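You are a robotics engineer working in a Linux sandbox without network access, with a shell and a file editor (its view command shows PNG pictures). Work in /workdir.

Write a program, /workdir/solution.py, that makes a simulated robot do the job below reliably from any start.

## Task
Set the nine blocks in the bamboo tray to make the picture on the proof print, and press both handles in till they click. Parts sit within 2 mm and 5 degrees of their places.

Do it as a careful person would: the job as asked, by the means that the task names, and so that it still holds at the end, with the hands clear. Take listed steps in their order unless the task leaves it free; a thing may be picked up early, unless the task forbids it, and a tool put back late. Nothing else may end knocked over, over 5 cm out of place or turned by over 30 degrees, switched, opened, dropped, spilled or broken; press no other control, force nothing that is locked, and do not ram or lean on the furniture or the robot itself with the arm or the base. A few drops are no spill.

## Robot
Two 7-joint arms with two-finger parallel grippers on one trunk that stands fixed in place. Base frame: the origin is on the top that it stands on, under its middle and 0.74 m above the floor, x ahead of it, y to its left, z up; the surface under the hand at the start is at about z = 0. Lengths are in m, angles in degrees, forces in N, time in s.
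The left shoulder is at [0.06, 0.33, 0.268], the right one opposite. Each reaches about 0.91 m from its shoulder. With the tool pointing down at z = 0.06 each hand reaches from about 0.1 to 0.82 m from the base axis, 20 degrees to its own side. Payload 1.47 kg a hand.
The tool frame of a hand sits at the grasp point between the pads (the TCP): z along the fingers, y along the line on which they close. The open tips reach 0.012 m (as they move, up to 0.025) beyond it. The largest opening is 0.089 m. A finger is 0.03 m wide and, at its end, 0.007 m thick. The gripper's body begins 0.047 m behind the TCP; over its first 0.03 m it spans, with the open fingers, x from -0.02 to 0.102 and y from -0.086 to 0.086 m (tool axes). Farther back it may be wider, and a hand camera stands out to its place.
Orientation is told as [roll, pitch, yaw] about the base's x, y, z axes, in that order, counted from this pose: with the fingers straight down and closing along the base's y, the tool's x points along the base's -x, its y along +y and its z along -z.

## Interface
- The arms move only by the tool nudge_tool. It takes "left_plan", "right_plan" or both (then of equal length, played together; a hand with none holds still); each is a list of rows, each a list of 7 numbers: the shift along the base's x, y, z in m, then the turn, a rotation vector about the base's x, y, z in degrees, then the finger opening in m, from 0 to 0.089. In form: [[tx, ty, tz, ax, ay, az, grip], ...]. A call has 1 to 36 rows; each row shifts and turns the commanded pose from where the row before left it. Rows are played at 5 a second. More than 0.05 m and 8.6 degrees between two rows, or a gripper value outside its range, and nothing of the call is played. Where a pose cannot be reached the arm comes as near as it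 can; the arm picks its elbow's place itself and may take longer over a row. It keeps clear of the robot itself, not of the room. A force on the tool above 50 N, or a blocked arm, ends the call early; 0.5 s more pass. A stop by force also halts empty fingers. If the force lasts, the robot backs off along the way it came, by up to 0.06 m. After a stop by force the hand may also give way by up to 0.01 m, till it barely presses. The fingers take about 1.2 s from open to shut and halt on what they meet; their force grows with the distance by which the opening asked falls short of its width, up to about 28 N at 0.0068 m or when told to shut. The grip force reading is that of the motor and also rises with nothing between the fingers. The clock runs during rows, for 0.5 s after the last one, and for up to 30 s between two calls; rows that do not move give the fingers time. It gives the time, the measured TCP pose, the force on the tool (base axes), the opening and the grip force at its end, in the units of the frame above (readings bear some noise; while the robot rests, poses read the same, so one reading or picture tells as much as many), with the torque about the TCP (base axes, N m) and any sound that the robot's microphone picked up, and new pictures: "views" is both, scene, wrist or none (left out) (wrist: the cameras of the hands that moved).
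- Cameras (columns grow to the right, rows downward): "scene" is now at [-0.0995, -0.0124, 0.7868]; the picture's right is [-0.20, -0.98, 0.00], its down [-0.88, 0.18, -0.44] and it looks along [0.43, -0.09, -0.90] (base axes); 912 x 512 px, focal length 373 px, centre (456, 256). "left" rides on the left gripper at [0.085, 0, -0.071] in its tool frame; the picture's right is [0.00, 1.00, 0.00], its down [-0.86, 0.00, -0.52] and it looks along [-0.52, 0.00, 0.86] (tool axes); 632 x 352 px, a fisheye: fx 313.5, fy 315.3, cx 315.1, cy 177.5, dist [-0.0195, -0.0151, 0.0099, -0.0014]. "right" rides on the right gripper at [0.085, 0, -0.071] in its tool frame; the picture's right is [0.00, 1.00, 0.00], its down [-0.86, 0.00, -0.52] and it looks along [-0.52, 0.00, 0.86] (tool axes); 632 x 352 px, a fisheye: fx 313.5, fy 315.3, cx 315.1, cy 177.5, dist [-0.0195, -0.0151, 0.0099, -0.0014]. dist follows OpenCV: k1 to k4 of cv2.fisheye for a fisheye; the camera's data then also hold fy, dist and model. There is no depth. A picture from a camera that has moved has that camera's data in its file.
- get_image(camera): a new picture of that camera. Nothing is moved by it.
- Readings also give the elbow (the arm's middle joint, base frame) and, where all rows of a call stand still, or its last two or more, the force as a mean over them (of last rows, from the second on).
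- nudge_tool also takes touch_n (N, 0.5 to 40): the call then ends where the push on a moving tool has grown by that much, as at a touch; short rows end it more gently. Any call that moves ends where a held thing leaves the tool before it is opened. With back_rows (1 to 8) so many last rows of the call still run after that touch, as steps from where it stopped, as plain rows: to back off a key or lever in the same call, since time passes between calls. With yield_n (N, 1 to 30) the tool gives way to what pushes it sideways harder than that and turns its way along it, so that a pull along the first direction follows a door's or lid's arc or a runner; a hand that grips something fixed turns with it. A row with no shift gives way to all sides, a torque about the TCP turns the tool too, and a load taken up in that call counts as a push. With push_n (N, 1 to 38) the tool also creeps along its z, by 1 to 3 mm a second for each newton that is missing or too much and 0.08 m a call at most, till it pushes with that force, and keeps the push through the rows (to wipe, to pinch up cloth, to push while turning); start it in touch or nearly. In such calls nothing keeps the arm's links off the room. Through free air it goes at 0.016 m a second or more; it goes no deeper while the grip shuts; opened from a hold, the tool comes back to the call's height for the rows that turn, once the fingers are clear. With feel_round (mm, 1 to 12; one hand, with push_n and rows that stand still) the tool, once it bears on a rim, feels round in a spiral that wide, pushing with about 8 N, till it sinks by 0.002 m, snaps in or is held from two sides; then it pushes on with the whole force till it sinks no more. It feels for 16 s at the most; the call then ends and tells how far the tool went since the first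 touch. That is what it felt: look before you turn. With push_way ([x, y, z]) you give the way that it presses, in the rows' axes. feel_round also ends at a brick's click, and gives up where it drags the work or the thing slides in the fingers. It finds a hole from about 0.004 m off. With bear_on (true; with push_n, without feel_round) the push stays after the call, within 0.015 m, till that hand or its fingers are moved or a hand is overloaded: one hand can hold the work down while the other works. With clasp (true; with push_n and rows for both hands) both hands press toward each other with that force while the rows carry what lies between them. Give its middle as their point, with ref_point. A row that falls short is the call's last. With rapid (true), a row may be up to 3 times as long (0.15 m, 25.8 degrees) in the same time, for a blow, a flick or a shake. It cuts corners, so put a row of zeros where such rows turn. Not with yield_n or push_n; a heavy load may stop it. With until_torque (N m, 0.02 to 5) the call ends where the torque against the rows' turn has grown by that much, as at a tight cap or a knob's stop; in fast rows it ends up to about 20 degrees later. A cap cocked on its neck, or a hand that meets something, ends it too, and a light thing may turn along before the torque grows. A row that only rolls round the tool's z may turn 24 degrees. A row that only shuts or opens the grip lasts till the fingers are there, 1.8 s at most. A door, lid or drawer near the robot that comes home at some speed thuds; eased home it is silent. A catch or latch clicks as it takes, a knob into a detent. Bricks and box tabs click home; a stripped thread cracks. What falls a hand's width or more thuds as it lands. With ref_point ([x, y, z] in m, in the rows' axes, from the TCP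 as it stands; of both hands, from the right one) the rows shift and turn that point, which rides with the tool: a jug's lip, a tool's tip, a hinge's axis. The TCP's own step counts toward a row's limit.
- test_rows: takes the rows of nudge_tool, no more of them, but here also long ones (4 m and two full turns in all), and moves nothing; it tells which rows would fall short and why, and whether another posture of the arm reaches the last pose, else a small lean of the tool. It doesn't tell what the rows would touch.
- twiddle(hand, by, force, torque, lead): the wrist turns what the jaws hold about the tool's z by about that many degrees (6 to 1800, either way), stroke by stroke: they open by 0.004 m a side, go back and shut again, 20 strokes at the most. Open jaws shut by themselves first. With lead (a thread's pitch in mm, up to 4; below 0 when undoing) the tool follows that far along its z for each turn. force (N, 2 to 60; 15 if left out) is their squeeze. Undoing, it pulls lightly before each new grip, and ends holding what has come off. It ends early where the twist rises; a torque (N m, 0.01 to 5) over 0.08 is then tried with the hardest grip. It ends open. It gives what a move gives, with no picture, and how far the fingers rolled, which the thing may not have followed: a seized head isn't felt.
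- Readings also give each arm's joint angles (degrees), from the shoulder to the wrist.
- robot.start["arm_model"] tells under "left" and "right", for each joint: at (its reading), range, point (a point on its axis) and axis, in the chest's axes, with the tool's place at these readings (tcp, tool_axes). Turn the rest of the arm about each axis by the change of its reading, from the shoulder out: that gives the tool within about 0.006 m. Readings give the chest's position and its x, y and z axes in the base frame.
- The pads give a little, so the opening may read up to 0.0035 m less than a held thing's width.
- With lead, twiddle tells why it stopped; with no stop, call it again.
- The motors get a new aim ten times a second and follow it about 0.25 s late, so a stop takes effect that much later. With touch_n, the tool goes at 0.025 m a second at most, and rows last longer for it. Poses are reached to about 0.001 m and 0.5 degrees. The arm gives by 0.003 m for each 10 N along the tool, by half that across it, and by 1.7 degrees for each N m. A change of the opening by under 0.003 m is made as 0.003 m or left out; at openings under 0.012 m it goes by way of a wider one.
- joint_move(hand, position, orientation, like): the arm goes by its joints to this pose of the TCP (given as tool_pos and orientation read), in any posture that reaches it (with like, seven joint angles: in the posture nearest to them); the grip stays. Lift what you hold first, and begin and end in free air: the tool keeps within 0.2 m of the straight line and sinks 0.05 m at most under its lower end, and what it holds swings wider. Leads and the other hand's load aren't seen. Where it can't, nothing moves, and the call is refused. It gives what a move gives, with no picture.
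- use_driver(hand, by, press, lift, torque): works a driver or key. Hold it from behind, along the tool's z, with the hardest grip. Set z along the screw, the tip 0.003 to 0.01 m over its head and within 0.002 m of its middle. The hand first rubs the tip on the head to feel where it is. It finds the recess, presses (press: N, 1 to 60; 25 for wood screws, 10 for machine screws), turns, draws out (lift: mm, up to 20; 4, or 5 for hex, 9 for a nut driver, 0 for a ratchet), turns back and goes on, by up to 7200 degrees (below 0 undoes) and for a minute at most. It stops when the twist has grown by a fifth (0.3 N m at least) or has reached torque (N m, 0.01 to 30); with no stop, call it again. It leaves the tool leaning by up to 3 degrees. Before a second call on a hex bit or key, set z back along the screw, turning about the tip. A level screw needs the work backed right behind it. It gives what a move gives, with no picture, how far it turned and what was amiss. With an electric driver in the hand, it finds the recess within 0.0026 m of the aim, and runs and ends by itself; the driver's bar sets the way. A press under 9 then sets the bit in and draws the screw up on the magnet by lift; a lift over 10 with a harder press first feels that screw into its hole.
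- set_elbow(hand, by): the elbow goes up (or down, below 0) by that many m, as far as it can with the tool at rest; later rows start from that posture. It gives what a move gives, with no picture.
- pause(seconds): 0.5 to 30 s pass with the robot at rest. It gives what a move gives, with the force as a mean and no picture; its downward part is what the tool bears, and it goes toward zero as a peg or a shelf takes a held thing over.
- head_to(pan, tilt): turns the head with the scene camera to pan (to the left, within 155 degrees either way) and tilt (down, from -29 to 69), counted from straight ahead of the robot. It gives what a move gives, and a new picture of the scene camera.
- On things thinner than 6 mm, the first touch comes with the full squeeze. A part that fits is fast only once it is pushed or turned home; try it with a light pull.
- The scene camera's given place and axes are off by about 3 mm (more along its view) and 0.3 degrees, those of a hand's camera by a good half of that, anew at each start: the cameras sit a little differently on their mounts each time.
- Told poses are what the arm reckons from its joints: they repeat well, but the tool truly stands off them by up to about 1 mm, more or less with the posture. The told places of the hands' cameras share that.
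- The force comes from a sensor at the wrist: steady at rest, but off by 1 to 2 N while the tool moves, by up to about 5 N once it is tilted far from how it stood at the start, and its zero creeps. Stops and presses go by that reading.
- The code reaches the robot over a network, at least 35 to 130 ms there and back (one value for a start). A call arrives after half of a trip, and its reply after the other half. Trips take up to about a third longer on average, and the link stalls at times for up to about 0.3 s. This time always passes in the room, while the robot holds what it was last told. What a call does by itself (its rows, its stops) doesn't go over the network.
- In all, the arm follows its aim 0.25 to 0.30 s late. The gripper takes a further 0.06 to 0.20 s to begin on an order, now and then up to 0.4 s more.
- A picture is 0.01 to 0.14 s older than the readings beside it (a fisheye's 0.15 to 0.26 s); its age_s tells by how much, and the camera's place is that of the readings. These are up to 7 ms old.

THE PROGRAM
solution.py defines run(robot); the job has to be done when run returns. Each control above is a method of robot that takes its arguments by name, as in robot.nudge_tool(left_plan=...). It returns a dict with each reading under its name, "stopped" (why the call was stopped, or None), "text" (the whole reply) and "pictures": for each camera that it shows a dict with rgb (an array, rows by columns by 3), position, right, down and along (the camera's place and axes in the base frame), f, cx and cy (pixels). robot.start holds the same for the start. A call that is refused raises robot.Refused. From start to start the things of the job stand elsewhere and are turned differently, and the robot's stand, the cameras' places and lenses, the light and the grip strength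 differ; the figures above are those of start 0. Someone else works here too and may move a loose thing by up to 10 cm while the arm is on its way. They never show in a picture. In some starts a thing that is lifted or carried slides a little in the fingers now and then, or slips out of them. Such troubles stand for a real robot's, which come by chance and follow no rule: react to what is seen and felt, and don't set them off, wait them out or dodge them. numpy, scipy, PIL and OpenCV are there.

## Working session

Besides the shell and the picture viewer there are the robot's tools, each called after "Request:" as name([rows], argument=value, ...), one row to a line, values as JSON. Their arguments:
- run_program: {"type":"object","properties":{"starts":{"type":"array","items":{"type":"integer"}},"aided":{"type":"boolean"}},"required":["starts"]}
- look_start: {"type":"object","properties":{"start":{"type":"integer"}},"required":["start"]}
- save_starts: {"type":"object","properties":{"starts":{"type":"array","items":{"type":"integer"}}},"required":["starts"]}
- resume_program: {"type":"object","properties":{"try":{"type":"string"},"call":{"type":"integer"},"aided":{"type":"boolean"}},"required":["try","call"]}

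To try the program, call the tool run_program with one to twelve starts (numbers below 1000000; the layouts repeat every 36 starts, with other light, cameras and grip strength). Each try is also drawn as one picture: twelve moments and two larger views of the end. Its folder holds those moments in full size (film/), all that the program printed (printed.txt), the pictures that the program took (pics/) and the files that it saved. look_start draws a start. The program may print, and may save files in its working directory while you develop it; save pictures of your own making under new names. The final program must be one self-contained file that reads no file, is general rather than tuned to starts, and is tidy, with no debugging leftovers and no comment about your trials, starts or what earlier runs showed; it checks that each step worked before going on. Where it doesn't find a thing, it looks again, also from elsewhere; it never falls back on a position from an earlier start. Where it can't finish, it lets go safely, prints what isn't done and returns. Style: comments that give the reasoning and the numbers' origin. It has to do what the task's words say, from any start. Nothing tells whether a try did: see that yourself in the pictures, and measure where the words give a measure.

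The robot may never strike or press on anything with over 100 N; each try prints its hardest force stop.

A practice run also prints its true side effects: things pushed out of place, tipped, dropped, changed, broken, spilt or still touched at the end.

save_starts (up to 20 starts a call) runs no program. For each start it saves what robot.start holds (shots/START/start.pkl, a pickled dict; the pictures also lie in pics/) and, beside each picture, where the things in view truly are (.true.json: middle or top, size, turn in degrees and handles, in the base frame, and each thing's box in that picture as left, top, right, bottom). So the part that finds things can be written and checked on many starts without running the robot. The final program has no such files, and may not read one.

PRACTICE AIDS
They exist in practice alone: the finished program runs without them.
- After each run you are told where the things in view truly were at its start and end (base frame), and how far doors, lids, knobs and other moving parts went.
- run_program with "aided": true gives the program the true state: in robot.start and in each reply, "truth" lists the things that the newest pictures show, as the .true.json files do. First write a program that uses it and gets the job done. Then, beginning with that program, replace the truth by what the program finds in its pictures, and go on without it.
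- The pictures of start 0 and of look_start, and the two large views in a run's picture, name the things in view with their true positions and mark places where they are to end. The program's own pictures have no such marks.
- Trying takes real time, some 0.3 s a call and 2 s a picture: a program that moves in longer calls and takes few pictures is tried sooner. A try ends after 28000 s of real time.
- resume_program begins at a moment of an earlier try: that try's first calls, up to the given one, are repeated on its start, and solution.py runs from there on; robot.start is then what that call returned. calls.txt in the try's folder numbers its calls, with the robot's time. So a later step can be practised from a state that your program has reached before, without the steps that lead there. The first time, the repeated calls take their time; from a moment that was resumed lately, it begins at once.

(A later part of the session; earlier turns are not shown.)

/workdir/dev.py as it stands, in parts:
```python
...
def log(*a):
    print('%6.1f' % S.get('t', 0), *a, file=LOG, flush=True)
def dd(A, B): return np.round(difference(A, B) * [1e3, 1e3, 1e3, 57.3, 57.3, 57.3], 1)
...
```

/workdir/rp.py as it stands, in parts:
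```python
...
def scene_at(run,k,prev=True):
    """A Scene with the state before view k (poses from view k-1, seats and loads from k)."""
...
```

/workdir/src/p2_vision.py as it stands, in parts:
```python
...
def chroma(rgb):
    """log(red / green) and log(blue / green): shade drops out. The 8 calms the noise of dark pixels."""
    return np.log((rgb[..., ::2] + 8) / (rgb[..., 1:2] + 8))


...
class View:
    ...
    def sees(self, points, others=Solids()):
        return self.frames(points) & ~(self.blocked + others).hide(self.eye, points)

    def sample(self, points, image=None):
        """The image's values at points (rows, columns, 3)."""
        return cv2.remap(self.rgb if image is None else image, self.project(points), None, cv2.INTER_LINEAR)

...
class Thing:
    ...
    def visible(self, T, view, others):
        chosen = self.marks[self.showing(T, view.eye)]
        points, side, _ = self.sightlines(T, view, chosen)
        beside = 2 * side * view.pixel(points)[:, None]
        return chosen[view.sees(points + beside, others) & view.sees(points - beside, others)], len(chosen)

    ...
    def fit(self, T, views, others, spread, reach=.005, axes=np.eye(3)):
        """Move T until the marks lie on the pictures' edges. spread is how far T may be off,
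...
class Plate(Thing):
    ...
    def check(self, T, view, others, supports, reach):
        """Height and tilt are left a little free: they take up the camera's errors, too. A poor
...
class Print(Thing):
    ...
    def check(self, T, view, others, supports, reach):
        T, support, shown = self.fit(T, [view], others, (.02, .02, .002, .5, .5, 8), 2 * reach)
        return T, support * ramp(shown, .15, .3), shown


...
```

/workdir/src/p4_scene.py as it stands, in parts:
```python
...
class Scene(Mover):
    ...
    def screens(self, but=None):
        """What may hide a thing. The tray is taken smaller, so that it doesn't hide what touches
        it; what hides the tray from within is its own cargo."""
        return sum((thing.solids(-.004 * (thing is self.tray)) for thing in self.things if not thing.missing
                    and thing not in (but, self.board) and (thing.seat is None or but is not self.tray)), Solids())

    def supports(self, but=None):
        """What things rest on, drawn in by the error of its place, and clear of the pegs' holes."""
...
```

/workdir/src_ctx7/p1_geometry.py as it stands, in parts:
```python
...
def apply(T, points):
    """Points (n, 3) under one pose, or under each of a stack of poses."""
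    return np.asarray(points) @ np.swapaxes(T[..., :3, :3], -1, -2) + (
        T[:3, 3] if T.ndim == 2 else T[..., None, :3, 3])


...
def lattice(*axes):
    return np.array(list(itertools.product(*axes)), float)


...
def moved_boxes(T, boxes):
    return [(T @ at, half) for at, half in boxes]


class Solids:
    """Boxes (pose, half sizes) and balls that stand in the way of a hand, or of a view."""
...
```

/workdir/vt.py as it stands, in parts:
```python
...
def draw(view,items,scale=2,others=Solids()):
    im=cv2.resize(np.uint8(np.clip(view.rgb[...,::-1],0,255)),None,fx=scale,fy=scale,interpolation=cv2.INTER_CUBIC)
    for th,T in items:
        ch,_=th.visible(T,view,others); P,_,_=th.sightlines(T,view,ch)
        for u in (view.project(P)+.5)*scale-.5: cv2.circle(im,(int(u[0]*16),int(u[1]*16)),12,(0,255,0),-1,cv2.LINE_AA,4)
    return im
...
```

```bash
cd /workdir && sed -n 1,330p src/p2_vision.py
```

```text
# ------------------------------------------------------------------------------------------
# Pictures
# ------------------------------------------------------------------------------------------
CELL = .002                  # m a pixel in the top views that are searched
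WOOD = np.array([.21, -.30])             # the table's log(red / green) and log(blue / green)
BRIGHTER = np.ones(3) / np.sqrt(3)
FAR = .0016                  # m a pixel: the parts can't be told beyond that,
SHARP = .0012                # and one that doesn't show within this is not there


def chroma(rgb):
    """log(red / green) and log(blue / green): shade drops out. The 8 calms the noise of dark pixels."""
    return np.log((rgb[..., ::2] + 8) / (rgb[..., 1:2] + 8))


def ramp(value, low, high):
    return np.clip((value - low) / (high - low), 0, 1).astype(np.float32)


def vividness(rgb):
    """0 for the colours of board, walls, table and tray, which lie on one line of chroma from
    bluish grey to bamboo; 1 for paint that is well off that line."""
    return ramp(np.linalg.norm(off_line(chroma(rgb), (-.08, .12), (.28, -.52)), axis=-1), .09, .22)


def off_line(points, a, b):
    way = np.subtract(b, a)
    return points - a - np.clip((points - a) @ way / (way @ way), 0, 1)[..., None] * way


def brownness(rgb):
    """1 for the handles' red brown, which lies a little to the red side of that line."""
    red, blue = chroma(rgb).transpose(2, 0, 1)
    off = red + .7 * blue
    return ramp(off, .03, .11) * ramp(off, .40, .30) * ramp(red, .05, .12)


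def blurred(image, sigma):
    return cv2.GaussianBlur(image, (0, 0), sigma)


def white_balance(rgb):
    """Gains that give the table, the commonest colour near WOOD, its usual colour."""
    rgb = blurred(np.float32(rgb), 1)[::3, ::3]
    colours, wood = chroma(rgb[rgb[..., 1] > 50]), WOOD
    for radius in (.15, .1, .06, .04, .04):
        near = colours[np.linalg.norm(colours - wood, axis=1) < radius]
        wood = np.median(near, 0) if len(near) else wood
    return np.exp(np.insert(WOOD - wood, 1, 0))


class View:
    """A picture from a hand's fisheye camera, with the parts of the robot that block its sight."""

    def __init__(self, picture, gains=(1, 1, 1), offset=(0, 0, 0), blocked=Solids()):
        self.rgb = blurred(picture['rgb'] * np.float32(gains), .6)
        axes = np.transpose([picture[name] for name in ('right', 'down', 'along')])
        self.pose = pose(picture['position'], axes) @ pose(offset)
        self.blocked = blocked
        self.focal = np.float32([picture['f'], picture['fy']])
        self.centre = np.float32([picture['cx'], picture['cy']]) - .5     # OpenCV counts from a pixel's middle
        self.bend = np.float32([*picture['dist'][::-1], 1])

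    @property
    def eye(self):
        return self.pose[:3, 3]

    def changed(self, **attributes):
        view = copy.copy(self)
        vars(view).pop('handles_alone', None)
        vars(view).update(attributes)
        return view

    def handles_alone(self):
        """This view with red brown black and all else white; shadows don't show in it. The
        nearer it is, the more of the grain can be blurred away."""
        calm = blurred(self.rgb, np.clip(.21 / self.eye[2], .7, 1.4))
        return self.changed(rgb=np.dstack([255 * (1 - blurred(brownness(calm), .8))] * 3))

    def project(self, points):
        c = np.float32((points - self.eye) @ self.pose[:3, :3])
        radius = np.hypot(c[..., 0], c[..., 1]) + np.float32(1e-9)
        angle = np.arctan2(radius, c[..., 2])
        stretch = angle * np.polyval(self.bend, np.minimum(angle, 1.5) ** 2) / radius
        return self.centre + self.focal * stretch[..., None] * c[..., :2]

    def frames(self, points):
        """Which points lie in the picture, whose corners outside the image circle are black."""
        uv, size = self.project(points), np.array(self.rgb.shape[1::-1])
        return ((uv > 3) & (uv < size - 4)).all(-1) & (
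            np.linalg.norm(uv - self.centre, axis=-1) < size[0] / 2 - 6)

    def sees(self, points, others=Solids()):
        return self.frames(points) & ~(self.blocked + others).hide(self.eye, points)

    def sample(self, points, image=None):
        """The image's values at points (rows, columns, 3)."""
        return cv2.remap(self.rgb if image is None else image, self.project(points), None, cv2.INTER_LINEAR)

    def pixel(self, points):
        """The size of a pixel, in m, at the distance of the points."""
        return np.linalg.norm(points - self.eye, axis=-1) / self.focal[0]

    def blur(self, point):
        """The length of a pixel on a level face at that point."""
        return self.pixel(point) / max(unit(self.eye - point)[2], .1)

    def at_height(self, point, z):
        """The point at height z that is seen in line with the given one."""
        return self.eye + (point - self.eye) * (z - self.eye[2]) / (point[2] - self.eye[2])


class TopView:
    """A view redrawn on a level plane: rows run along y, columns along x."""

    def __init__(self, view, z, others):
        reach = np.clip(2.2 * view.eye[2], .35, .5)         # beyond that the view is too slanted
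        steps = np.arange(-reach, reach, CELL)
        self.points = np.dstack([*np.meshgrid(view.eye[0] + steps, view.eye[1] + steps),
                                 np.full((len(steps),) * 2, z)])
        coarse = self.points[2::4, 2::4]
        seen = view.sees(coarse.reshape(-1, 3), others).reshape(coarse.shape[:2])
        seen &= np.linalg.norm(coarse[..., :2] - view.eye[:2], axis=-1) < reach
        seen = cv2.resize(np.uint8(seen), (len(steps),) * 2, interpolation=cv2.INTER_NEAREST)
        x, y, w, h = cv2.boundingRect(seen) if seen.any() else (0, 0, 8, 8)
        self.points, self.seen = self.points[y:y + h, x:x + w], seen[y:y + h, x:x + w]
        self.rgb = view.sample(self.points, blurred(view.rgb, .4 * CELL * view.focal[0] / view.eye[2]))

    def relative_light(self):
        """Brightness as a share of what is usual within some 6 cm."""
        light = self.rgb.mean(-1)
        light = np.where(self.seen, light, np.median(light[self.seen > 0]) if self.seen.any() else 1)
        return light / (cv2.medianBlur(np.uint8(np.clip(light, 1, 255)), 61))

    def edge_field(self):
        """Edges as vectors of twice their angle, so that their sign doesn't matter. Their
        length levels off for steps over a tenth, which wood grain doesn't reach."""
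        gy, gx = np.gradient(np.log(self.rgb + 8), axis=(0, 1))
        field = np.dstack([(gx ** 2 - gy ** 2).sum(-1), (2 * gx * gy).sum(-1)])
        return blurred(field / ((gx ** 2 + gy ** 2).sum(-1, keepdims=True) + .06 ** 2), 1.2)

    def peaks(self, feature, stencil, yaws, count, spacing):
        """The level poses at which a stencil matches a feature image best, with their scores.
        stencil(yaw) gives a square image."""
        feature = np.float32(np.atleast_3d(feature) * cv2.erode(self.seen, np.ones((3, 3)))[..., None])
        rim = [len(stencil(0)) // 2] * 4
        feature = cv2.copyMakeBorder(feature, *rim, cv2.BORDER_CONSTANT)
        scores = np.array([cv2.matchTemplate(feature, np.float32(stencil(yaw)), cv2.TM_CCORR) for yaw in yaws])
        best, which = scores.max(0), scores.argmax(0)
        found = []
        for _ in range(count):
            _, score, _, (column, row) = cv2.minMaxLoc(best)
            found.append((score, flat(*self.points[row, column], yaws[which[row, column]])))
            cv2.circle(best, (column, row), int(spacing / CELL), 0, -1)
        return found


def stencil_points(reach, yaw):
    """The cells of a square stencil, in the frame of a thing that is turned by yaw."""
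    steps = np.arange(-int(reach / CELL), int(reach / CELL) + 1) * CELL
    return apply(turn(Z, -yaw), np.dstack([*np.meshgrid(steps, steps), np.zeros((len(steps),) * 2)]))


def contrast_stencil(inside, around):
    return inside / inside.sum() - around / around.sum()


# ------------------------------------------------------------------------------------------
# Things, and how their edges are fitted to pictures
# ------------------------------------------------------------------------------------------
def marks(points, facing, across, step=(0, 0, 0), beyond=(0, 0, 0)):
    """Points on edges, as (n, 5, 3): the point; the normal of its face; the way across the edge
    within that face; the colour step that way (zero if not known); and the normal of the face
    beyond, where the edge is a box's."""
    return np.stack(np.broadcast_arrays(points, facing, across, step, beyond), 1).astype(float)


def along_edge(middle, way, half, spacing):
    """Points along an edge, short of its ends, where other edges would disturb them."""
    half -= min(.003, half / 3)
    return middle + np.linspace(-half, half, int(2 * half / spacing) + 2)[:, None] * way


def box_marks(middle, half, spacing, step=(0, 0, 0)):
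    found = []
    for facing, across in itertools.product(np.vstack([np.eye(3), -np.eye(3)]), repeat=2):
        way = np.cross(facing, across)
        if way.any():
            points = along_edge(middle + (facing + across) * half, way, np.abs(way) @ half, spacing)
            found.append(marks(points, facing, across, step, across))
    return np.vstack(found)


def hole_marks(x):
    outward = np.array([apply(turn(Z, angle), X) for angle in range(0, 360, 30)])
    return np.vstack([marks(middle + HOLE_R * outward, Z, outward, BRIGHTER)
                      for middle in lattice((-x, x), (-HOLE_Y, HOLE_Y), [0])])


class Thing:
    """boxes and marks are in the thing's own frame; pose is None until it is found."""
    rounding = 0.
    heart = np.zeros(3)      # the middle of its bulk
    sure = .6                # the quality of a check from which on it counts as seen

    def __init__(self, name, boxes, edge_marks):
        self.name, self.boxes, self.marks = name, boxes, edge_marks
        self.pose = self.seen_in = self.in_hand = None
        self.seat = None             # its pose in the tray's frame, once it sits there
        self.missing = True          # not yet found, or not where it was last seen
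        self.blur = np.inf           # that of the view which the pose is from
        self.outline = dots(np.vstack([
            apply(at, lattice(*(np.linspace(-h, h, min(int(h / .005), 10) + 2) for h in half))) for at, half in boxes]))

    def solids(self, grown=0., T=None):
        return Solids(moved_boxes(self.pose if T is None else T,
                                  [(at, half + grown) for at, half in self.boxes]))

    def settled(self, T, view, supports, most):
        """One picture gives distance less well than direction: so slide the thing along the
        line of sight, by that much at most, to the lowest place that its supports allow."""
        poses = np.array([pose(view.at_height(T[:3, 3], z), T[:3, :3])
                          for z in T[2, 3] + np.arange(-most, most, .0005)])
        lowest = np.argmax(supports.headroom(apply(poses, self.outline[:, :3])) > -.0003)
        return poses[lowest] if lowest else T

    def showing(self, T, eye):
        """The marks that face the eye. Where a box shows the face beyond as a mere sliver,
        its two edges can't be told apart, and only the outer one is kept."""
        to_eye = unit(apply(inv(T), eye) - self.marks[:, 0])
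        facing, beyond = (self.marks[:, 1] * to_eye).sum(1), (self.marks[:, 4] * to_eye).sum(1)
        outline = beyond < 0
        return np.where(outline, facing > 0, np.where(beyond > 0, np.minimum(facing, beyond) > .25, facing > .15))

    def sightlines(self, T, view, chosen):
        """The marks' points and the directions across them as the view sees them."""
        points, facing, across = apply(T, chosen[:, 0]), *(chosen[:, k] @ T[:3, :3].T for k in (1, 2))
        way = np.cross(facing, across)
        side = unit(np.cross(points - view.eye, way))
        side *= np.sign((side * across).sum(1, keepdims=True))
        return points + self.rounding * side, side, way

    def visible(self, T, view, others):
        chosen = self.marks[self.showing(T, view.eye)]
        points, side, _ = self.sightlines(T, view, chosen)
        beside = 2 * side * view.pixel(points)[:, None]
        return chosen[view.sees(points + beside, others) & view.sees(points - beside, others)], len(chosen)

    def edge_offsets(self, T, view, chosen, reach):
        """How many pixels off each mark the picture's edge lies, and how strong it is (its
        step per pixel as a share of the brightness). Near edges are favoured."""
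        points, side, way = self.sightlines(T, view, chosen)
        pixel = view.pixel(points)[:, None, None]
        steps = np.arange(-reach - 2, reach + 3)
        across = points[:, None] + pixel * steps[:, None] * side[:, None]
        colours = sum(view.sample(across + k * pixel * way[:, None]) for k in (-1.5, 0, 1.5))
        change = (colours[:, 2:] - colours[:, :-2]) / 2 / (colours.mean((1, 2), keepdims=True) + 60)
        step = chosen[:, None, 3]
        strength = np.where(step.any(-1), (change * step).sum(-1), np.linalg.norm(change, axis=-1))
        before, here, after = strength[:, :-2], strength[:, 1:-1], strength[:, 2:]
        crest = (here >= before) & (here > after) & (here > 0)
        best = np.argmax(crest * np.sqrt(np.abs(here)) * np.exp(-(steps[2:-2] / reach) ** 2), 1)
        before, here, after, crest = (a[np.arange(len(best)), best] for a in (before, here, after, crest))
        offset = best - reach + (after - before) / (2 * np.maximum(2 * here - before - after, 1e-9))
        return np.where(crest, offset, 0), crest * here, points, side / pixel[:, 0]

    def fit(self, T, views, others, spread, reach=.005, axes=np.eye(3)):
        """Move T until the marks lie on the pictures' edges. spread is how far T may be off,
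        along (m) and about (degrees) the axes. Returns the pose, the share of the visible marks
        that found their edge, and the share of the marks that are visible."""
        start = T
        prior = np.kron(np.eye(2), axes).T / np.r_[spread[:3], np.radians(spread[3:])][:, None]
        for k, share in enumerate((1, 1, .7, .5, .35, .25, 0, 0, 0)):
            if k % 3 == 0:
                chosen = [self.visible(T, view, others) for view in views]
                count = sum(len(found) for found, _ in chosen)
                if count < 12:
                    return start, 0., 0.
            rows, offsets, weights, scales = [], [], [], []
            for view, (found, _) in zip(views, chosen):
                if len(found):
                    pixels = int(np.clip(share * reach / np.median(view.pixel(apply(T, found[:, 0]))), 2, 16))
                    offset, strength, points, side = self.edge_offsets(T, view, found, pixels)
                    rows.append(np.c_[side, np.cross(points - T[:3, 3], side)])
                    offsets.append(offset)
                    weights.append(ramp(strength, .02, .08))
                    scales.append(np.full(len(found), .3 * pixels))
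            J, offset, weight, scale = (np.concatenate(a) for a in (rows, offsets, weights, scales))
            x = np.zeros(6)
            for _ in range(3):
                w = weight / (1 + ((offset - J @ x) / scale) ** 2) ** 2 / (1 + scale ** 2)
                x = np.linalg.solve((J.T * w) @ J + prior.T @ prior,
                                    (J.T * w) @ offset + prior.T @ prior @ difference(T, start))
            T = varied(T, x)
        found = ramp(weight, 0, .5) * np.exp(-((offset - J @ x) / 1.2) ** 2)
        return T, found.mean(), count / sum(facing for _, facing in chosen)

    def fit_held(self, T, views, others, tool, reach=.003):
        """Between the pads it can slide, and swing about the line on which they close."""
        return self.fit(T, views, others, (.005, .002, .002, .3, 5, .5), reach, tool[:3, :3])[:2]


def mount_error(view, tool):
    """How far a camera sits off its told place, in its own axes. The open fingers show it:
    they are at a known place, and their outline is black on anything else."""
    edges = [((-.0141, .0444, -.006), Z, .016, -Y, -X), ((0, .0444, .0111), X, .012, -Y, Z),
             ((.0146, .0522, .003), Z, .007, X, Y), ((.0146, .0530, -.017), Z, .009, X, Y)]
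    one = np.vstack([marks(along_edge(np.array(middle), way, half, .001), facing, across, BRIGHTER)
                     for middle, way, half, facing, across in edges])
    mirror = np.array([[1, -1, 1]] * 3 + [[1, 1, 1]] * 2)
    fingers = Thing('fingers', finger_boxes(.089), np.vstack([one, one * mirror]))
    outline = view.changed(rgb=np.minimum(view.rgb.max(-1, keepdims=True), 110).repeat(3, -1))
    T, support, _ = fingers.fit(tool, [outline], Solids(), (.003, .003, .003, .01, .01, .01), .006)
    return (tool - T)[:3, 3] @ view.pose[:3, :3] * (support > .6)


class Plate(Thing):
    """The tray or the board: it lies about level, and is known by its outline and holes."""

    def __init__(self, name, boxes, edge_marks, height, lookalikes, blue):
        super().__init__(name, boxes, edge_marks)
        self.height, self.lookalikes, self.blue = height, lookalikes, blue
        self.own_marks, self.cargo = edge_marks, []      # the boxes of what sits in it, in its own frame

    def fill(self, parts):
        """What sits in it hides some edges and shows others: a pocket's near rim stands out
        against a block's side."""
        self.cargo = [box for part in parts for box in part.solids(.0015, part.seat).boxes]
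        self.marks = np.vstack([self.own_marks] + [
```

```bash
cd /workdir && sed -n 330,660p src/p2_vision.py
```

```text
        self.marks = np.vstack([self.own_marks] + [
            marks(along_edge(part.seat[:3, 3] * (1, 1, 0) + POCKET * outward, np.cross(outward, Z), POCKET, .01),
                  Z, outward, beyond=outward) for part in parts if isinstance(part, Block) for outward in (X, Y, -X, -Y)])

    def showing(self, T, eye):
        clear_of_cargo = self.marks[:, 0] + .0012 * self.marks[:, 4]
        return super().showing(T, eye) & ~Solids(self.cargo).hide(apply(inv(T), eye), clear_of_cargo)

    def stencil(self, yaw):
        points, facing, across = (self.marks[:, k] @ turn(Z, yaw)[:3, :3].T for k in range(3))
        rim = int(.16 / CELL)
        cells = np.round(points[:, :2] / CELL).astype(int) + rim
        upper = ((facing[:, 2] > .5) | (across[:, 2] > .5)) & ((cells >= 0) & (cells <= 2 * rim)).all(1)
        normal = (facing + across)[upper]
        stencil = np.zeros((2 * rim + 1, 2 * rim + 1, 2))
        stencil[cells[upper, 1], cells[upper, 0]] = np.c_[normal[:, 0] ** 2 - normal[:, 1] ** 2,
                                                          2 * normal[:, 0] * normal[:, 1]]
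        return stencil

    def guesses(self, view, top):
        """The best matches of its edges, and for the very best the poses that look much alike."""
        found = [pose(view.at_height(T[:3, 3], self.height), T[:3, :3])
                 for _, T in top.peaks(top.edge_field(), self.stencil, range(0, 360, 4), 3, .03)]
        return found + [found[0] @ change for change in self.lookalikes]

    def check(self, T, view, others, supports, reach):
        """Height and tilt are left a little free: they take up the camera's errors, too. A poor
        fit is tried again from round about, as a pocket's upper edge can pass for its lower one."""
        fits = []
        for shift in (0 * X, X, Y, -X, -Y):
            rough = self.fit(T @ pose(.004 * shift), [view], others, (.02, .02, .0005, .3, .3, 5), reach)[0]
            fits.append(self.fit(rough, [view], others, (.01, .01, .002, 1.2, 1.2, 3), .003))
            if fits[-1][1] > .75 or fits[0][1] < .25:
                break
        T, support, shown = max(fits, key=lambda fit: fit[1])
        at, half = self.boxes[-1]
        points = apply(T @ at, lattice(*[np.linspace(-.9, .9, 15)] * 2, [1]) * half)
        points = points[view.sees(points, others + Solids(moved_boxes(T, self.cargo)))]
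        if len(points) < 10 or shown < .1 or abs(T[2, 3] - self.height) > .008:
            return T, 0., shown
        coloured = np.mean(np.abs(chroma(view.sample(points[None]))[..., 1] - self.blue) < .2)
        return T, support * ramp(coloured, .2, .4), shown


def make_tray():
    walls = [marks(along_edge(middle - POCKET * inward + (up - 1) * POCKET_DEPTH / 2 * Z,
                              np.cross(inward, Z), POCKET, .007), inward, up * Z, BRIGHTER)
             for middle in lattice(*[(-PITCH, 0, PITCH)] * 2, [0])
             for inward in (X, Y, -X, -Y) for up in (-1, 1)]
    # Of its outline only the top face's counts: the lower edges can't be told from their shadow.
    rim = [marks(along_edge(TRAY * outward, np.cross(outward, Z), TRAY @ np.abs(np.cross(outward, Z)), .007), Z, outward)
           for outward in (X, Y, -X, -Y)]
    return Plate('tray', [(pose(-TRAY[2] * Z), TRAY)], np.vstack([*walls, *rim, hole_marks(HOLE_X)]), TRAY_TOP,
                 [pose(PITCH * way) for way in (X, Y, -X, -Y)], -.40)


def make_board():
    parts = [(-HOLDER[2] * Z, HOLDER), (np.array([-HOLDER_AT, 0, BOARD[2] - HOLDER_TOP]), BOARD)]
    return Plate('board', [(pose(middle), half) for middle, half in parts],
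                 np.vstack([hole_marks(HOLDER_HOLE_X), *(box_marks(*part, .007) for part in parts)]), HOLDER_TOP,
                 [turn(Z, angle) for angle in (90, 180, 270)], .06)


class Print(Thing):
    """The proof print: nine tiles, with white lines between them and a white margin."""

    def __init__(self):
        lines = [marks(along_edge(at * across, np.cross(across, Z), 1.5 * TILE, .008), Z, across, BRIGHTER)
                 for across in (X, Y, -X, -Y) for at in (-TILE / 2 - .001, TILE / 2 - .001, 1.5 * TILE)]
        # The box takes in the stand, which reaches 0.17 m behind the card's face.
        super().__init__('print', [(pose((0, CARD_ABOVE, -.085)), np.array([CARD, CARD, .085]))], np.vstack(lines))

    def guesses(self, view, top):
        """It stands ahead of the robot and faces it: try those places for paint within a margin."""
        paint = blurred(vividness(view.rgb), 2) - .5
        inner = lattice(*[np.linspace(-1.35, 1.35, 6) * TILE] * 2, [0])
        margin = np.vstack([along_edge(1.62 * TILE * across, np.cross(across, Z), 1.5 * TILE, .04)
                            for across in (X, Y, -X, -Y)])
        places = lattice(np.arange(.3, .85, .01), np.arange(-.6, .6, .01), [PRINT_HEIGHT])
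        found = []
        for yaw in range(-130, -49, 8):
            R = turn(Z, yaw) @ turn(X, PRINT_SLOPE)
            score = sum(sign * view.sample(places[:, None] + apply(R, points), paint).mean(1)
                        for sign, points in ((1, inner), (-1, margin)))
            found.append((score.max(), shifted(R, places[score.argmax()])))
        return [T for _, T in sorted(found, key=lambda entry: -entry[0])[:3]]

    def check(self, T, view, others, supports, reach):
        T, support, shown = self.fit(T, [view], others, (.02, .02, .002, .5, .5, 8), 2 * reach)
        return T, support * ramp(shown, .15, .3), shown


def face_points(count, half):
    """A grid on a square, in rows from its top; the outer 5 % are left out, as the print's
    lines cover them."""
    steps = ((np.arange(count) + .5) / count * 2 - 1) * .95 * half
    return np.dstack([*np.meshgrid(steps, -steps), np.zeros((count, count))])


def shifts(most, count):
    return np.array([pose(shift) for shift in lattice(*[np.linspace(-most, most, count)] * 2, [0])])


def signature(faces):
    """Unit vectors that say what faces (..., n, n, 3) look like. Half is their layout of hue,
    which glare leaves alone; half is their pattern, less smooth waves of white light."""
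    n = faces.shape[-2]
    waves = unit(np.cos(np.pi * np.outer(range(n // 4), np.arange(n) + .5) / n))
    waves = np.float32(np.kron(waves, waves))
    colours = np.swapaxes(faces.reshape(*faces.shape[:-3], n * n, 3), -1, -2)
    hue = colours - colours.mean(-2, keepdims=True)
    pattern = colours - colours.mean(-1, keepdims=True)
    pattern = pattern - (pattern.mean(-2, keepdims=True) @ waves.T) @ waves
    return np.concatenate([unit(part.reshape(*faces.shape[:-3], -1)) for part in (hue, pattern)], -1) * .5 ** .5


class Block(Thing):
    """One block, known by its tile of the print."""
    COARSE, FINE = 10, 24
    width, depth = 2 * BLOCK[0], POCKET_DEPTH
    release = .052           # 3 mm a side, and the 7 mm of a finger, fit the 14 mm between blocks

    def __init__(self, row, column, tile):
        tile = np.float32(tile)
        gy, gx = np.gradient(blurred(tile, 1.), axis=(0, 1))
        angle = np.arctan2(2 * (gx * gy).sum(-1), (gx ** 2 - gy ** 2).sum(-1)) / 2
        step = gx * np.cos(angle)[..., None] + gy * np.sin(angle)[..., None]
        strength = np.linalg.norm(step, axis=-1)
        x, y = np.meshgrid(*[np.arange(len(tile))] * 2)
        behind, ahead = (cv2.remap(strength, *np.float32([x + s * np.cos(angle), y + s * np.sin(angle)]),
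                                   cv2.INTER_LINEAR) for s in (-1, 1))
        crest = (strength > np.maximum(behind, ahead)) & (strength > .06 * tile.mean())
        crest[:3] = crest[-3:] = crest[:, :3] = crest[:, -3:] = False
        drawing = marks(face_points(len(tile), FACE)[crest] + BLOCK[2] * Z, Z,
                        np.dstack([np.cos(angle), -np.sin(angle), 0 * angle])[crest], unit(step[crest]))
        super().__init__(f'block in row {row + 1}, column {column + 1}', [(pose(), BLOCK)],
                         np.vstack([box_marks(0 * Z, BLOCK - .0004, .003), drawing[::len(drawing) // 60 + 1]]))
        self.seats = [pose(((column - 1) * PITCH, (1 - row) * PITCH, BLOCK[2] - POCKET_DEPTH))]
        # A block that is turned left by quarter turns shows its tile turned that way.
        self.looks = {n: signature(np.array([np.rot90(cv2.resize(
            blurred(tile, .35 * len(tile) / n), (n, n), interpolation=cv2.INTER_LINEAR), k) for k in range(4)]))
            for n in (self.COARSE, self.FINE)}

    @staticmethod
    def faces(view, poses, n):
        """What the view shows where the faces of blocks at these poses would be."""
        points = apply(poses, face_points(n, FACE).reshape(-1, 3) + BLOCK[2] * Z)
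        image = blurred(view.rgb, .3 * 2 * BLOCK[0] / n / view.pixel(poses[0, :3, 3]))
        return signature(view.sample(points, image).reshape(-1, n, n, 3))

    def likeness(self, view, poses):
        """For each pose: how like this block the view is there, turned by 0 to 3 quarters."""
        return self.faces(view, poses, self.FINE) @ self.looks[self.FINE].T

    def shows_at(self, T, view, others):
        """Is it there, to 1.5 mm, and the right way round?"""
        likeness = self.likeness(view, T @ shifts(.0015, 3)).max(0)
        return likeness.argmax() == 0 and likeness[0] > .75

    def check(self, T, view, others, supports, reach):
        """A tile like the sun looks much the same turned and shifted. So every quarter turn that
        comes near the best is fitted, each from its own best shift."""
        trials = T @ shifts(.0045, 7)
        rough, found = self.likeness(view, trials), []
        for quarter in np.flatnonzero(rough.max(0) >= max(rough.max() - .12, min(rough.max(), .7))):
            T = trials[rough[:, quarter].argmax()] @ turn(Z, 90 * quarter)
            T, support, shown = self.fit(T, [view], others, (.01, .01, .006, 10, 10, 10), reach)
            likeness = self.likeness(view, T[None])[0]
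            upright = likeness.argmax() == 0 and tilt(T[:3, 2]) < 70
            found.append((T, min(support + .3, ramp(likeness[0], .45, 1)) * upright, shown))
        T, quality, shown = max(found, key=lambda entry: entry[1])
        return self.settled(T, view, supports, 14 * view.pixel(T[:3, 3])), quality * ramp(shown, .4, .7), shown

    def fit_held(self, T, views, others, tool):
        """It may have slid farther than edges are looked for, so its face is matched first."""
        in_hand = inv(tool) @ T
        trials = np.array([tool @ varied(in_hand, np.r_[x, 0, z, 0, swing, 0]) for x, z, swing in lattice(
            np.linspace(-.0075, .0075, 11), np.linspace(-.003, .009, 7), (-.2, -.1, 0, .1, .2))])
        fit, matched = super().fit_held, trials[self.likeness(views[0], trials)[:, 0].argmax()]
        return max((fit(start, views, others, tool) for start in (T, matched)), key=lambda found: found[1])


class Back(Thing):
    """Any block that has fallen on its face: a plain square. Its frame has +z on that back."""
    width, release, seats, sure = Block.width, Block.release, [], .77

    def __init__(self):
        super().__init__('block that lies face down', [(pose(), BLOCK)], box_marks(0 * Z, BLOCK - .0004, .003))

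    @staticmethod
    def plainness(T, view, half):
        """1 if that square is painted or white, unlike an empty pocket, and has no step of
        colour in it, as every tile has; glare is smooth."""
        face = view.sample(apply(T, face_points(14, half) + BLOCK[2] * Z),
                           blurred(view.rgb, .001 / view.pixel(T[:3, 3])))
        step = max(np.abs(np.diff(face, 2, axis)).max() for axis in (0, 1))
        painted = np.maximum(vividness(face), ramp(chroma(face)[..., 1], -.2, -.1)).mean()
        return ramp(step / (face.max(-1).mean() + 20), .2, .1) * ramp(painted, .5, .9)

    def guesses(self, view, patches):
        return [T @ turn(Z, yaw) for T in patches if self.plainness(T, view, .012) > .5 for yaw in range(0, 90, 15)]

    def check(self, T, view, others, supports, reach):
        for share in (1.5, 1):
            T, support, shown = self.fit(T, [view], others, (.01, .01, .006, 10, 10, 15), share * reach)
        clear = tilt(T[:3, 2]) < 40 and view.blur(T[:3, 3]) < FAR
        quality = support * self.plainness(T, view, .02) * ramp(shown, .4, .7) * clear
        return self.settled(T, view, supports, 14 * view.pixel(T[:3, 3])), quality, shown

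    def fit_held(self, T, views, others, tool):
        """The other hand's camera sees it, and the two arms' errors add up to some 4 mm."""
        fit = super().fit_held
        return max((fit(T @ shift, views, others, tool) for shift in shifts(.004, 3)), key=lambda found: found[1])


def painted_patches(view, top, block, supports):
    """Level poses of blocks, at the patches that are painted or white."""
    paint = np.maximum(vividness(top.rgb), ramp(top.relative_light(), 1.2, 1.4))
    radius = np.linalg.norm(stencil_points(.044, 0), axis=-1)
    stencil = contrast_stencil(radius < .023, .5 * (radius > .034) * (radius < .044))
    return [block.settled(at @ pose(-BLOCK[2] * Z), view, supports, .03)
            for score, at in top.peaks(paint, lambda yaw: stencil, [0], 14, .035) if score > .15]


def block_guesses(view, patches, blocks):
    """Poses at which each of the blocks may be: the patches are matched with its tile at all
    turns, level and tipped."""
    tips = [pose()] + [turn(axis, 16) for axis in (X, Y, -X, -Y)]
    trials = np.array([pose(BLOCK[2] * Z) @ shift @ tip @ turn(Z, yaw) @ pose(-BLOCK[2] * Z) for tip in tips
                       for shift in shifts(.009, 7) for yaw in range(0, 90, 10)])
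    guesses = {block: [] for block in blocks}
    for at in patches:
        faces = Block.faces(view, at @ trials, Block.COARSE)
        for block in blocks:
            likeness = (faces @ block.looks[Block.COARSE].T).reshape(len(tips), -1)
            for tip, best in enumerate(likeness.argmax(1)):
                T = at @ trials[tip * len(trials) // len(tips) + best // 4] @ turn(Z, 90 * (best % 4))
                guesses[block].append((likeness[tip, best], T))
    return {block: [T for likeness, T in sorted(found, key=lambda entry: -entry[0])[:5] if likeness > .65]
            for block, found in guesses.items()}


class Handle(Thing):
    """A dark brown bar on two posts; its light pegs hardly stand out from wood."""
    rounding, heart, sure = .0015, BAR_AT, .45
    width, depth, release = 2 * BAR[0], PEG_LENGTH, .028

    def __init__(self, number):
        parts = [(BAR_AT, BAR)] + [(np.array([0, y, POST_Z]), POST) for y in (-HOLE_Y, HOLE_Y)]
        pegs = [(pose((0, y, HANDLE_FOOT + PEG_LENGTH / 2)), np.array([PEG_R, PEG_R, PEG_LENGTH / 2]))
                for y in (-HOLE_Y, HOLE_Y)]
        super().__init__(f'handle {number}', [(pose(middle), half) for middle, half in parts] + pegs,
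                         np.vstack([box_marks(middle, half - self.rounding, .003, BRIGHTER) for middle, half in parts]))
        self.seats = [flat(x, 0, POST[2] - POST_Z, yaw) for x in (-HOLE_X, HOLE_X) for yaw in (0, 180)]

    def showing(self, T, eye):
        """Only its outline shows: edges with the face beyond turned away, and no part behind."""
        eye = apply(inv(T), eye)
        ray = unit(self.marks[:, 0] - eye)
        side = self.marks[:, 1] * np.abs((self.marks[:, 2] * ray).sum(1, keepdims=True))
        side = unit(side + self.marks[:, 2] * np.abs((self.marks[:, 1] * ray).sum(1, keepdims=True)))
        past = self.marks[:, 0] + (self.rounding + .0015) * side
        return (((self.marks[:, 1] * ray).sum(1) < 0) & ((self.marks[:, 4] * ray).sum(1) > 0)
                & ~Solids(self.boxes[:3]).hide(eye, eye + 2 * (past - eye)))

    def guesses(self, view, top):
        """Brown bars, each taken as a handle's at all the ways in which it can lie or stand."""
        def stencil(yaw):
            x, y, _ = np.abs(stencil_points(.070, yaw)).transpose(2, 0, 1)
            return contrast_stencil((x < .007) & (y < .052),
                                    ((np.abs(x - .021) < .005) & (y < .028)) | ((x < .01) & (np.abs(y - .065) < .004)))
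        found = []
        for score, at in top.peaks(brownness(blurred(top.rgb, .7)), stencil, range(0, 180, 6), 4, .025):
            for roll in (90, -90, 0, 180) * (score > .25):
                T = pose(R=at[:3, :3]) @ turn(Y, roll) @ pose(-BAR_AT)
                height = BOARD[2] - apply(T, self.outline[:, :3])[:, 2].min()
                found.append(shifted(T, view.at_height(at[:3, 3], height)))
        return found

    def overlap(self, T, view, others):
        """How well the brown in the picture fills this outline and stays within it (0 to 1)."""
        ray = unit(T[:3, 3] - view.eye)
        across = unit(np.cross(ray, T[:3, 1]))
        points = T[:3, 3] + lattice(np.arange(-.04, .04, .002), np.arange(-.07, .07, .002)) @ [
            across, np.cross(across, ray)]
        points = points[view.sees(points, others)]
        inside, near = (Solids(self.solids(grown, T).boxes[:3]).hide(view.eye, 2 * points - view.eye)
                        for grown in (-.001, .003))
        around = Solids(self.solids(.02, T).boxes[:3]).hide(view.eye, 2 * points - view.eye) & ~near
        if not inside.any():
            return 0.
        brown = ramp(view.handles_alone.sample(points[None])[0, :, 0], 200, 130)
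        return brown[inside].sum() / (inside.sum() + brown[around].sum())

    def rested(self, T, view, supports):
        """Its outline tells little of how it is tipped. But it either stands straight, or lies
        as low as what is under it allows."""
        along = unit(T[:3, 1] * [1, 1, 0])
        bar = pose(apply(T, BAR_AT), np.c_[np.cross(along, Z), along, Z])
        roll = 90 * round(np.degrees(np.arctan2(T[:3, 2] @ bar[:3, 0], T[2, 2])) / 90)
        tips = lattice(range(-14, 15, 2), range(-30, 31, 3) if abs(roll) == 90 else [0])
        poses = bar @ stacked(0, Rotation.from_euler('XY', tips + (0, roll), degrees=True).as_matrix()) @ pose(-BAR_AT)
        weight_at = apply(poses, [.6 * BAR_AT])[:, 0, 2] - supports.headroom(apply(poses, self.outline[:, :3]))
        return self.settled(poses[weight_at.argmin()], view, supports, .03)

    def support_at(self, T, views, others):
        return self.fit(T, views, others, (.0003, .0003, .0003, .3, .3, .3), .0015)[1]

    def shows_at(self, T, view, others):
        return self.support_at(T, [view], others) > self.sure

    def fit_held(self, T, views, others, tool):
        """It may have swung about the finger tips, so its brown is looked for at several angles."""
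        fit, brown, tips = super().fit_held, [view.handles_alone for view in views], tool @ pose(.018 * Z)
        starts = [T] + [fit(tips @ turn(Y, swing) @ inv(tips) @ T, brown, others, tool, .008)[0]
                        for swing in (0, 6, -6, 12, -12)]
        return max((fit(start, views, others, tool, .002) for start in starts),
                   key=lambda found: found[1] * self.overlap(found[0], views[0], others))

    def check(self, T, view, others, supports, reach):
        T = self.settled(T, view, supports, .03)
        for share, tipped in ((2, 10), (1, 1)):
            T, _, _ = self.fit(T, [view.handles_alone], others, (.01, .01, .001, tipped, tipped, 15), share * reach)
            T = self.rested(T, view, supports)
        T, support, shown = self.fit(T, [view], others, (.003, .003, .0005, .5, .5, 5), .0015)
        # Seen from an end, one that stands looks just like one on its back, which is far rarer.
        likely = .8 if tilt(T[:3, 2]) > 150 else 1
        # Close up, its edges fade into its own shadow; but then its brown tells all the better.
        overlap = self.overlap(T, view, others)
        return T, likely * overlap * max(support, .6 * ramp(overlap, .75, .95)) * ramp(shown, .4, .7), shown
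```

```bash
cd /workdir && cat > tmp/t42.py <<'E'
import sys; sys.path.insert(0,'.')
from rp import *
run='027_start38'
ims=[]
for k in (54,55,59,63):
    s,v,x,N=scene_at(run,k)
    T,q,sh=s.tray.check(s.tray.pose,v,s.screens(s.tray),s.supports(),.004)
    print(k,q,sh,dd(s.tray.pose,T), len(s.tray.visible(T,v,s.screens(s.tray))[0]))
    ims.append(draw(v,[(s.tray,T)],1.5,s.screens(s.tray)))
cv2.imwrite('tmp/a.jpg',np.vstack([np.hstack(ims[:2]),np.hstack(ims[2:])]))
E
OMP_NUM_THREADS=1 python3 tmp/t42.py;  awk '$1>800 && $1<1080' runs/027_start38/log.txt | grep -E 'PICK|SEAT|close_on' | cut -c1-170
```

```text
54 0.9953224824758097 0.38738738738738737 [-0.4 -0.  -0.2 -0.3  0.1  0. ] 86
55 0.0 0.3493975903614458 [-0.3  0.2 -0.1 -0.  -0.2  0. ] 87
59 0.0 0.3780487804878049 [-0.2 -0.1 -0.3  0.  -0.1  0.1] 93
63 0.0 0.3614457831325301 [-0.3 -0.1 -0.1 -0.  -0.1  0. ] 90
 822.1 == PICK red
 831.1   close_on left red (0.3714 0.0917 0.0178 y-90.5 t1.6) err -0.6 0.7 0.8 yaw 0.5 tilt 0 cost 0 yaw 90 lean 0 at [0.    0.    0.022] open 0.060
 866.8 == PICK red
 873.2   close_on left red (0.3717 0.0916 0.0177 y-90.6 t1.6) err -1.3 1.6 0.7 yaw 0.4 tilt 0 cost 0 yaw 90 lean 0 at [0.    0.    0.022] open 0.060
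 907.2 == PICK red
 913.3   close_on left red (0.3718 0.0920 0.0179 y-91.0 t1.9) err -1.2 1.0 0.9 yaw -0.0 tilt 0 cost 0 yaw 90 lean 0 at [0.    0.    0.022] open 0.060
 949.8 == PICK red
 956.1   close_on left red (0.3721 0.0918 0.0175 y-90.7 t1.3) err -0.9 0.8 0.5 yaw 0.3 tilt 0 cost 0 yaw 90 lean 0 at [0.    0.    0.022] open 0.060
 991.6 == PICK red
 997.9   close_on left red (0.3720 0.0912 0.0181 y-90.5 t1.7) err -1.0 1.2 1.1 yaw 0.5 tilt 0 cost 0 yaw 90 lean 0 at [0.    0.    0.022] open 0.060
1032.9 == PICK red
1039.0   close_on left red (0.3721 0.0922 0.0178 y-90.4 t1.5) err -0.9 1.2 0.8 yaw 0.6 tilt 0 cost 0 yaw 90 lean 0 at [0.    0.    0.022] open 0.060
1069.1   SEAT red err -2.2 -0.3 -1.2 yaw 0.7 tilt 0
```

```bash
cd /workdir && cat > tmp/t42.py <<'E'
import sys,re,glob; sys.path.insert(0,'.')
from rp import *
cases=[]
for f in sorted(glob.glob('runs/02[0-7]_start*/log.txt')):
    k=None
    for l in open(f):
        m=re.search(r'view (\d+) call',l)
        if m: k=int(m[1])
        if 'tray is not where' in l: cases.append((f.split('/')[1],k))
print(len(cases))
for run,k in cases:
    if run=='027_start38' and k>60: continue
    s,v,x,N=scene_at(run,k); t=s.tray; others=s.screens(t)
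    rough=t.fit(t.pose,[v],others,(.02,.02,.0005,.3,.3,5),.004)[0]
    T,sup,sh=t.fit(rough,[v],others,(.01,.01,.002,1.2,1.2,3),.003)
    out=[]
    for n in (15,31):
        at,half=t.boxes[-1]
        P=apply(T@at,lattice(*[np.linspace(-.9,.9,n)]*2,[1])*half); P=P[v.sees(P,others+Solids(moved_boxes(T,t.cargo)))]
        out+= [len(P), round(float(np.mean(np.abs(chroma(v.sample(P[None]))[...,1]-t.blue)<.2)),2) if len(P) else None]
    print(run,k,'sup %.2f shown %.2f'%(sup,sh),'n',len(t.visible(T,v,others)[0]),out,'cargo',len(t.cargo),dd(t.pose,T))
E
OMP_NUM_THREADS=1 python3 tmp/t42.py
```

```text
33
020_start1 74 sup 0.80 shown 0.21 n 55 [25, 0.84, 111, 0.95] cargo 7 [ 1.9  0.2 -0.2 -0.2 -0.1  0. ]
020_start1 79 sup 0.80 shown 0.20 n 55 [26, 0.88, 114, 0.98] cargo 7 [ 1.7 -0.1 -0.1 -0.1 -0.1  0.1]
020_start1 86 sup 0.72 shown 0.23 n 63 [26, 0.88, 127, 0.91] cargo 7 [ 1.9 -0.1 -0.   0.  -0.  -0. ]
020_start1 92 sup 0.85 shown 0.21 n 54 [25, 0.88, 122, 0.93] cargo 7 [ 2.5  0.3 -0.5 -0.  -0.3 -0.2]
020_start1 98 sup 0.93 shown 0.24 n 63 [19, 1.0, 124, 0.99] cargo 7 [-2.2  0.2 -0.2  0.  -0.3 -0.1]
020_start1 137 sup 0.97 shown 0.79 n 117 [81, 0.96, 284, 0.99] cargo 19 [ 0.6 -0.   0.2 -0.1 -0.1 -0. ]
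021_start17 59 sup 0.91 shown 0.35 n 91 [7, 1.0, 125, 0.99] cargo 8 [-0.6 -0.3 -0.  -0.  -0.2  0. ]
021_start17 70 sup 0.89 shown 0.35 n 91 [7, 1.0, 131, 1.0] cargo 8 [ 0.   0.   0.3 -0.  -0.   0. ]
021_start17 91 sup 0.88 shown 0.85 n 109 [90, 1.0, 336, 1.0] cargo 19 [ 0.3 -0.2 -0.4 -0.2  0.1 -0. ]
023_start21 58 sup 0.96 shown 0.35 n 88 [8, 1.0, 142, 1.0] cargo 8 [-0.1  0.   0.2 -0.1 -0.2  0. ]
023_start21 89 sup 0.99 shown 0.78 n 118 [81, 1.0, 259, 1.0] cargo 19 [-1.2 -0.  -0.3  0.1  0.2 -0.2]
023_start24 58 sup 0.89 shown 0.28 n 57 [6, 1.0, 42, 1.0] cargo 8 [ 0.  -0.  -0.2 -0.1  0.  -0. ]
023_start24 79 sup 0.94 shown 0.83 n 137 [79, 0.96, 275, 0.99] cargo 19 [ 0.5  0.9  0.1  0.6  0.2 -0.3]
023_start28 60 sup 0.97 shown 0.33 n 84 [6, 1.0, 109, 1.0] cargo 8 [-0.  -0.1 -0.  -0.   0.1  0.1]
023_start28 103 sup 0.93 shown 0.76 n 126 [82, 1.0, 275, 1.0] cargo 19 [ 0.5 -0.2 -0.5 -0.   0.1  0. ]
027_start38 55 sup 0.97 shown 0.35 n 87 [7, 1.0, 143, 1.0] cargo 8 [-0.3  0.2 -0.1 -0.  -0.2  0. ]
027_start38 59 sup 0.98 shown 0.38 n 93 [9, 1.0, 140, 0.99] cargo 8 [-0.2 -0.1 -0.3  0.  -0.1  0.1]
027_start43 55 sup 0.96 shown 0.25 n 49 [4, 1.0, 63, 0.95] cargo 8 [-0.1  0.1 -0.2  0.1 -0.  -0. ]
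027_start43 76 sup 0.99 shown 0.77 n 98 [75, 1.0, 271, 1.0] cargo 19 [ 0.9  0.3 -0.5 -0.2  0.1 -0.2]
027_start45 71 sup 0.92 shown 0.24 n 47 [7, 1.0, 69, 1.0] cargo 8 [ 0.1 -0.1 -0.3 -0.1  0.1  0.1]
027_start45 97 sup 0.91 shown 0.72 n 118 [81, 1.0, 285, 0.99] cargo 19 [-0.   0.2 -0.   0.1  0.1  0. ]
```

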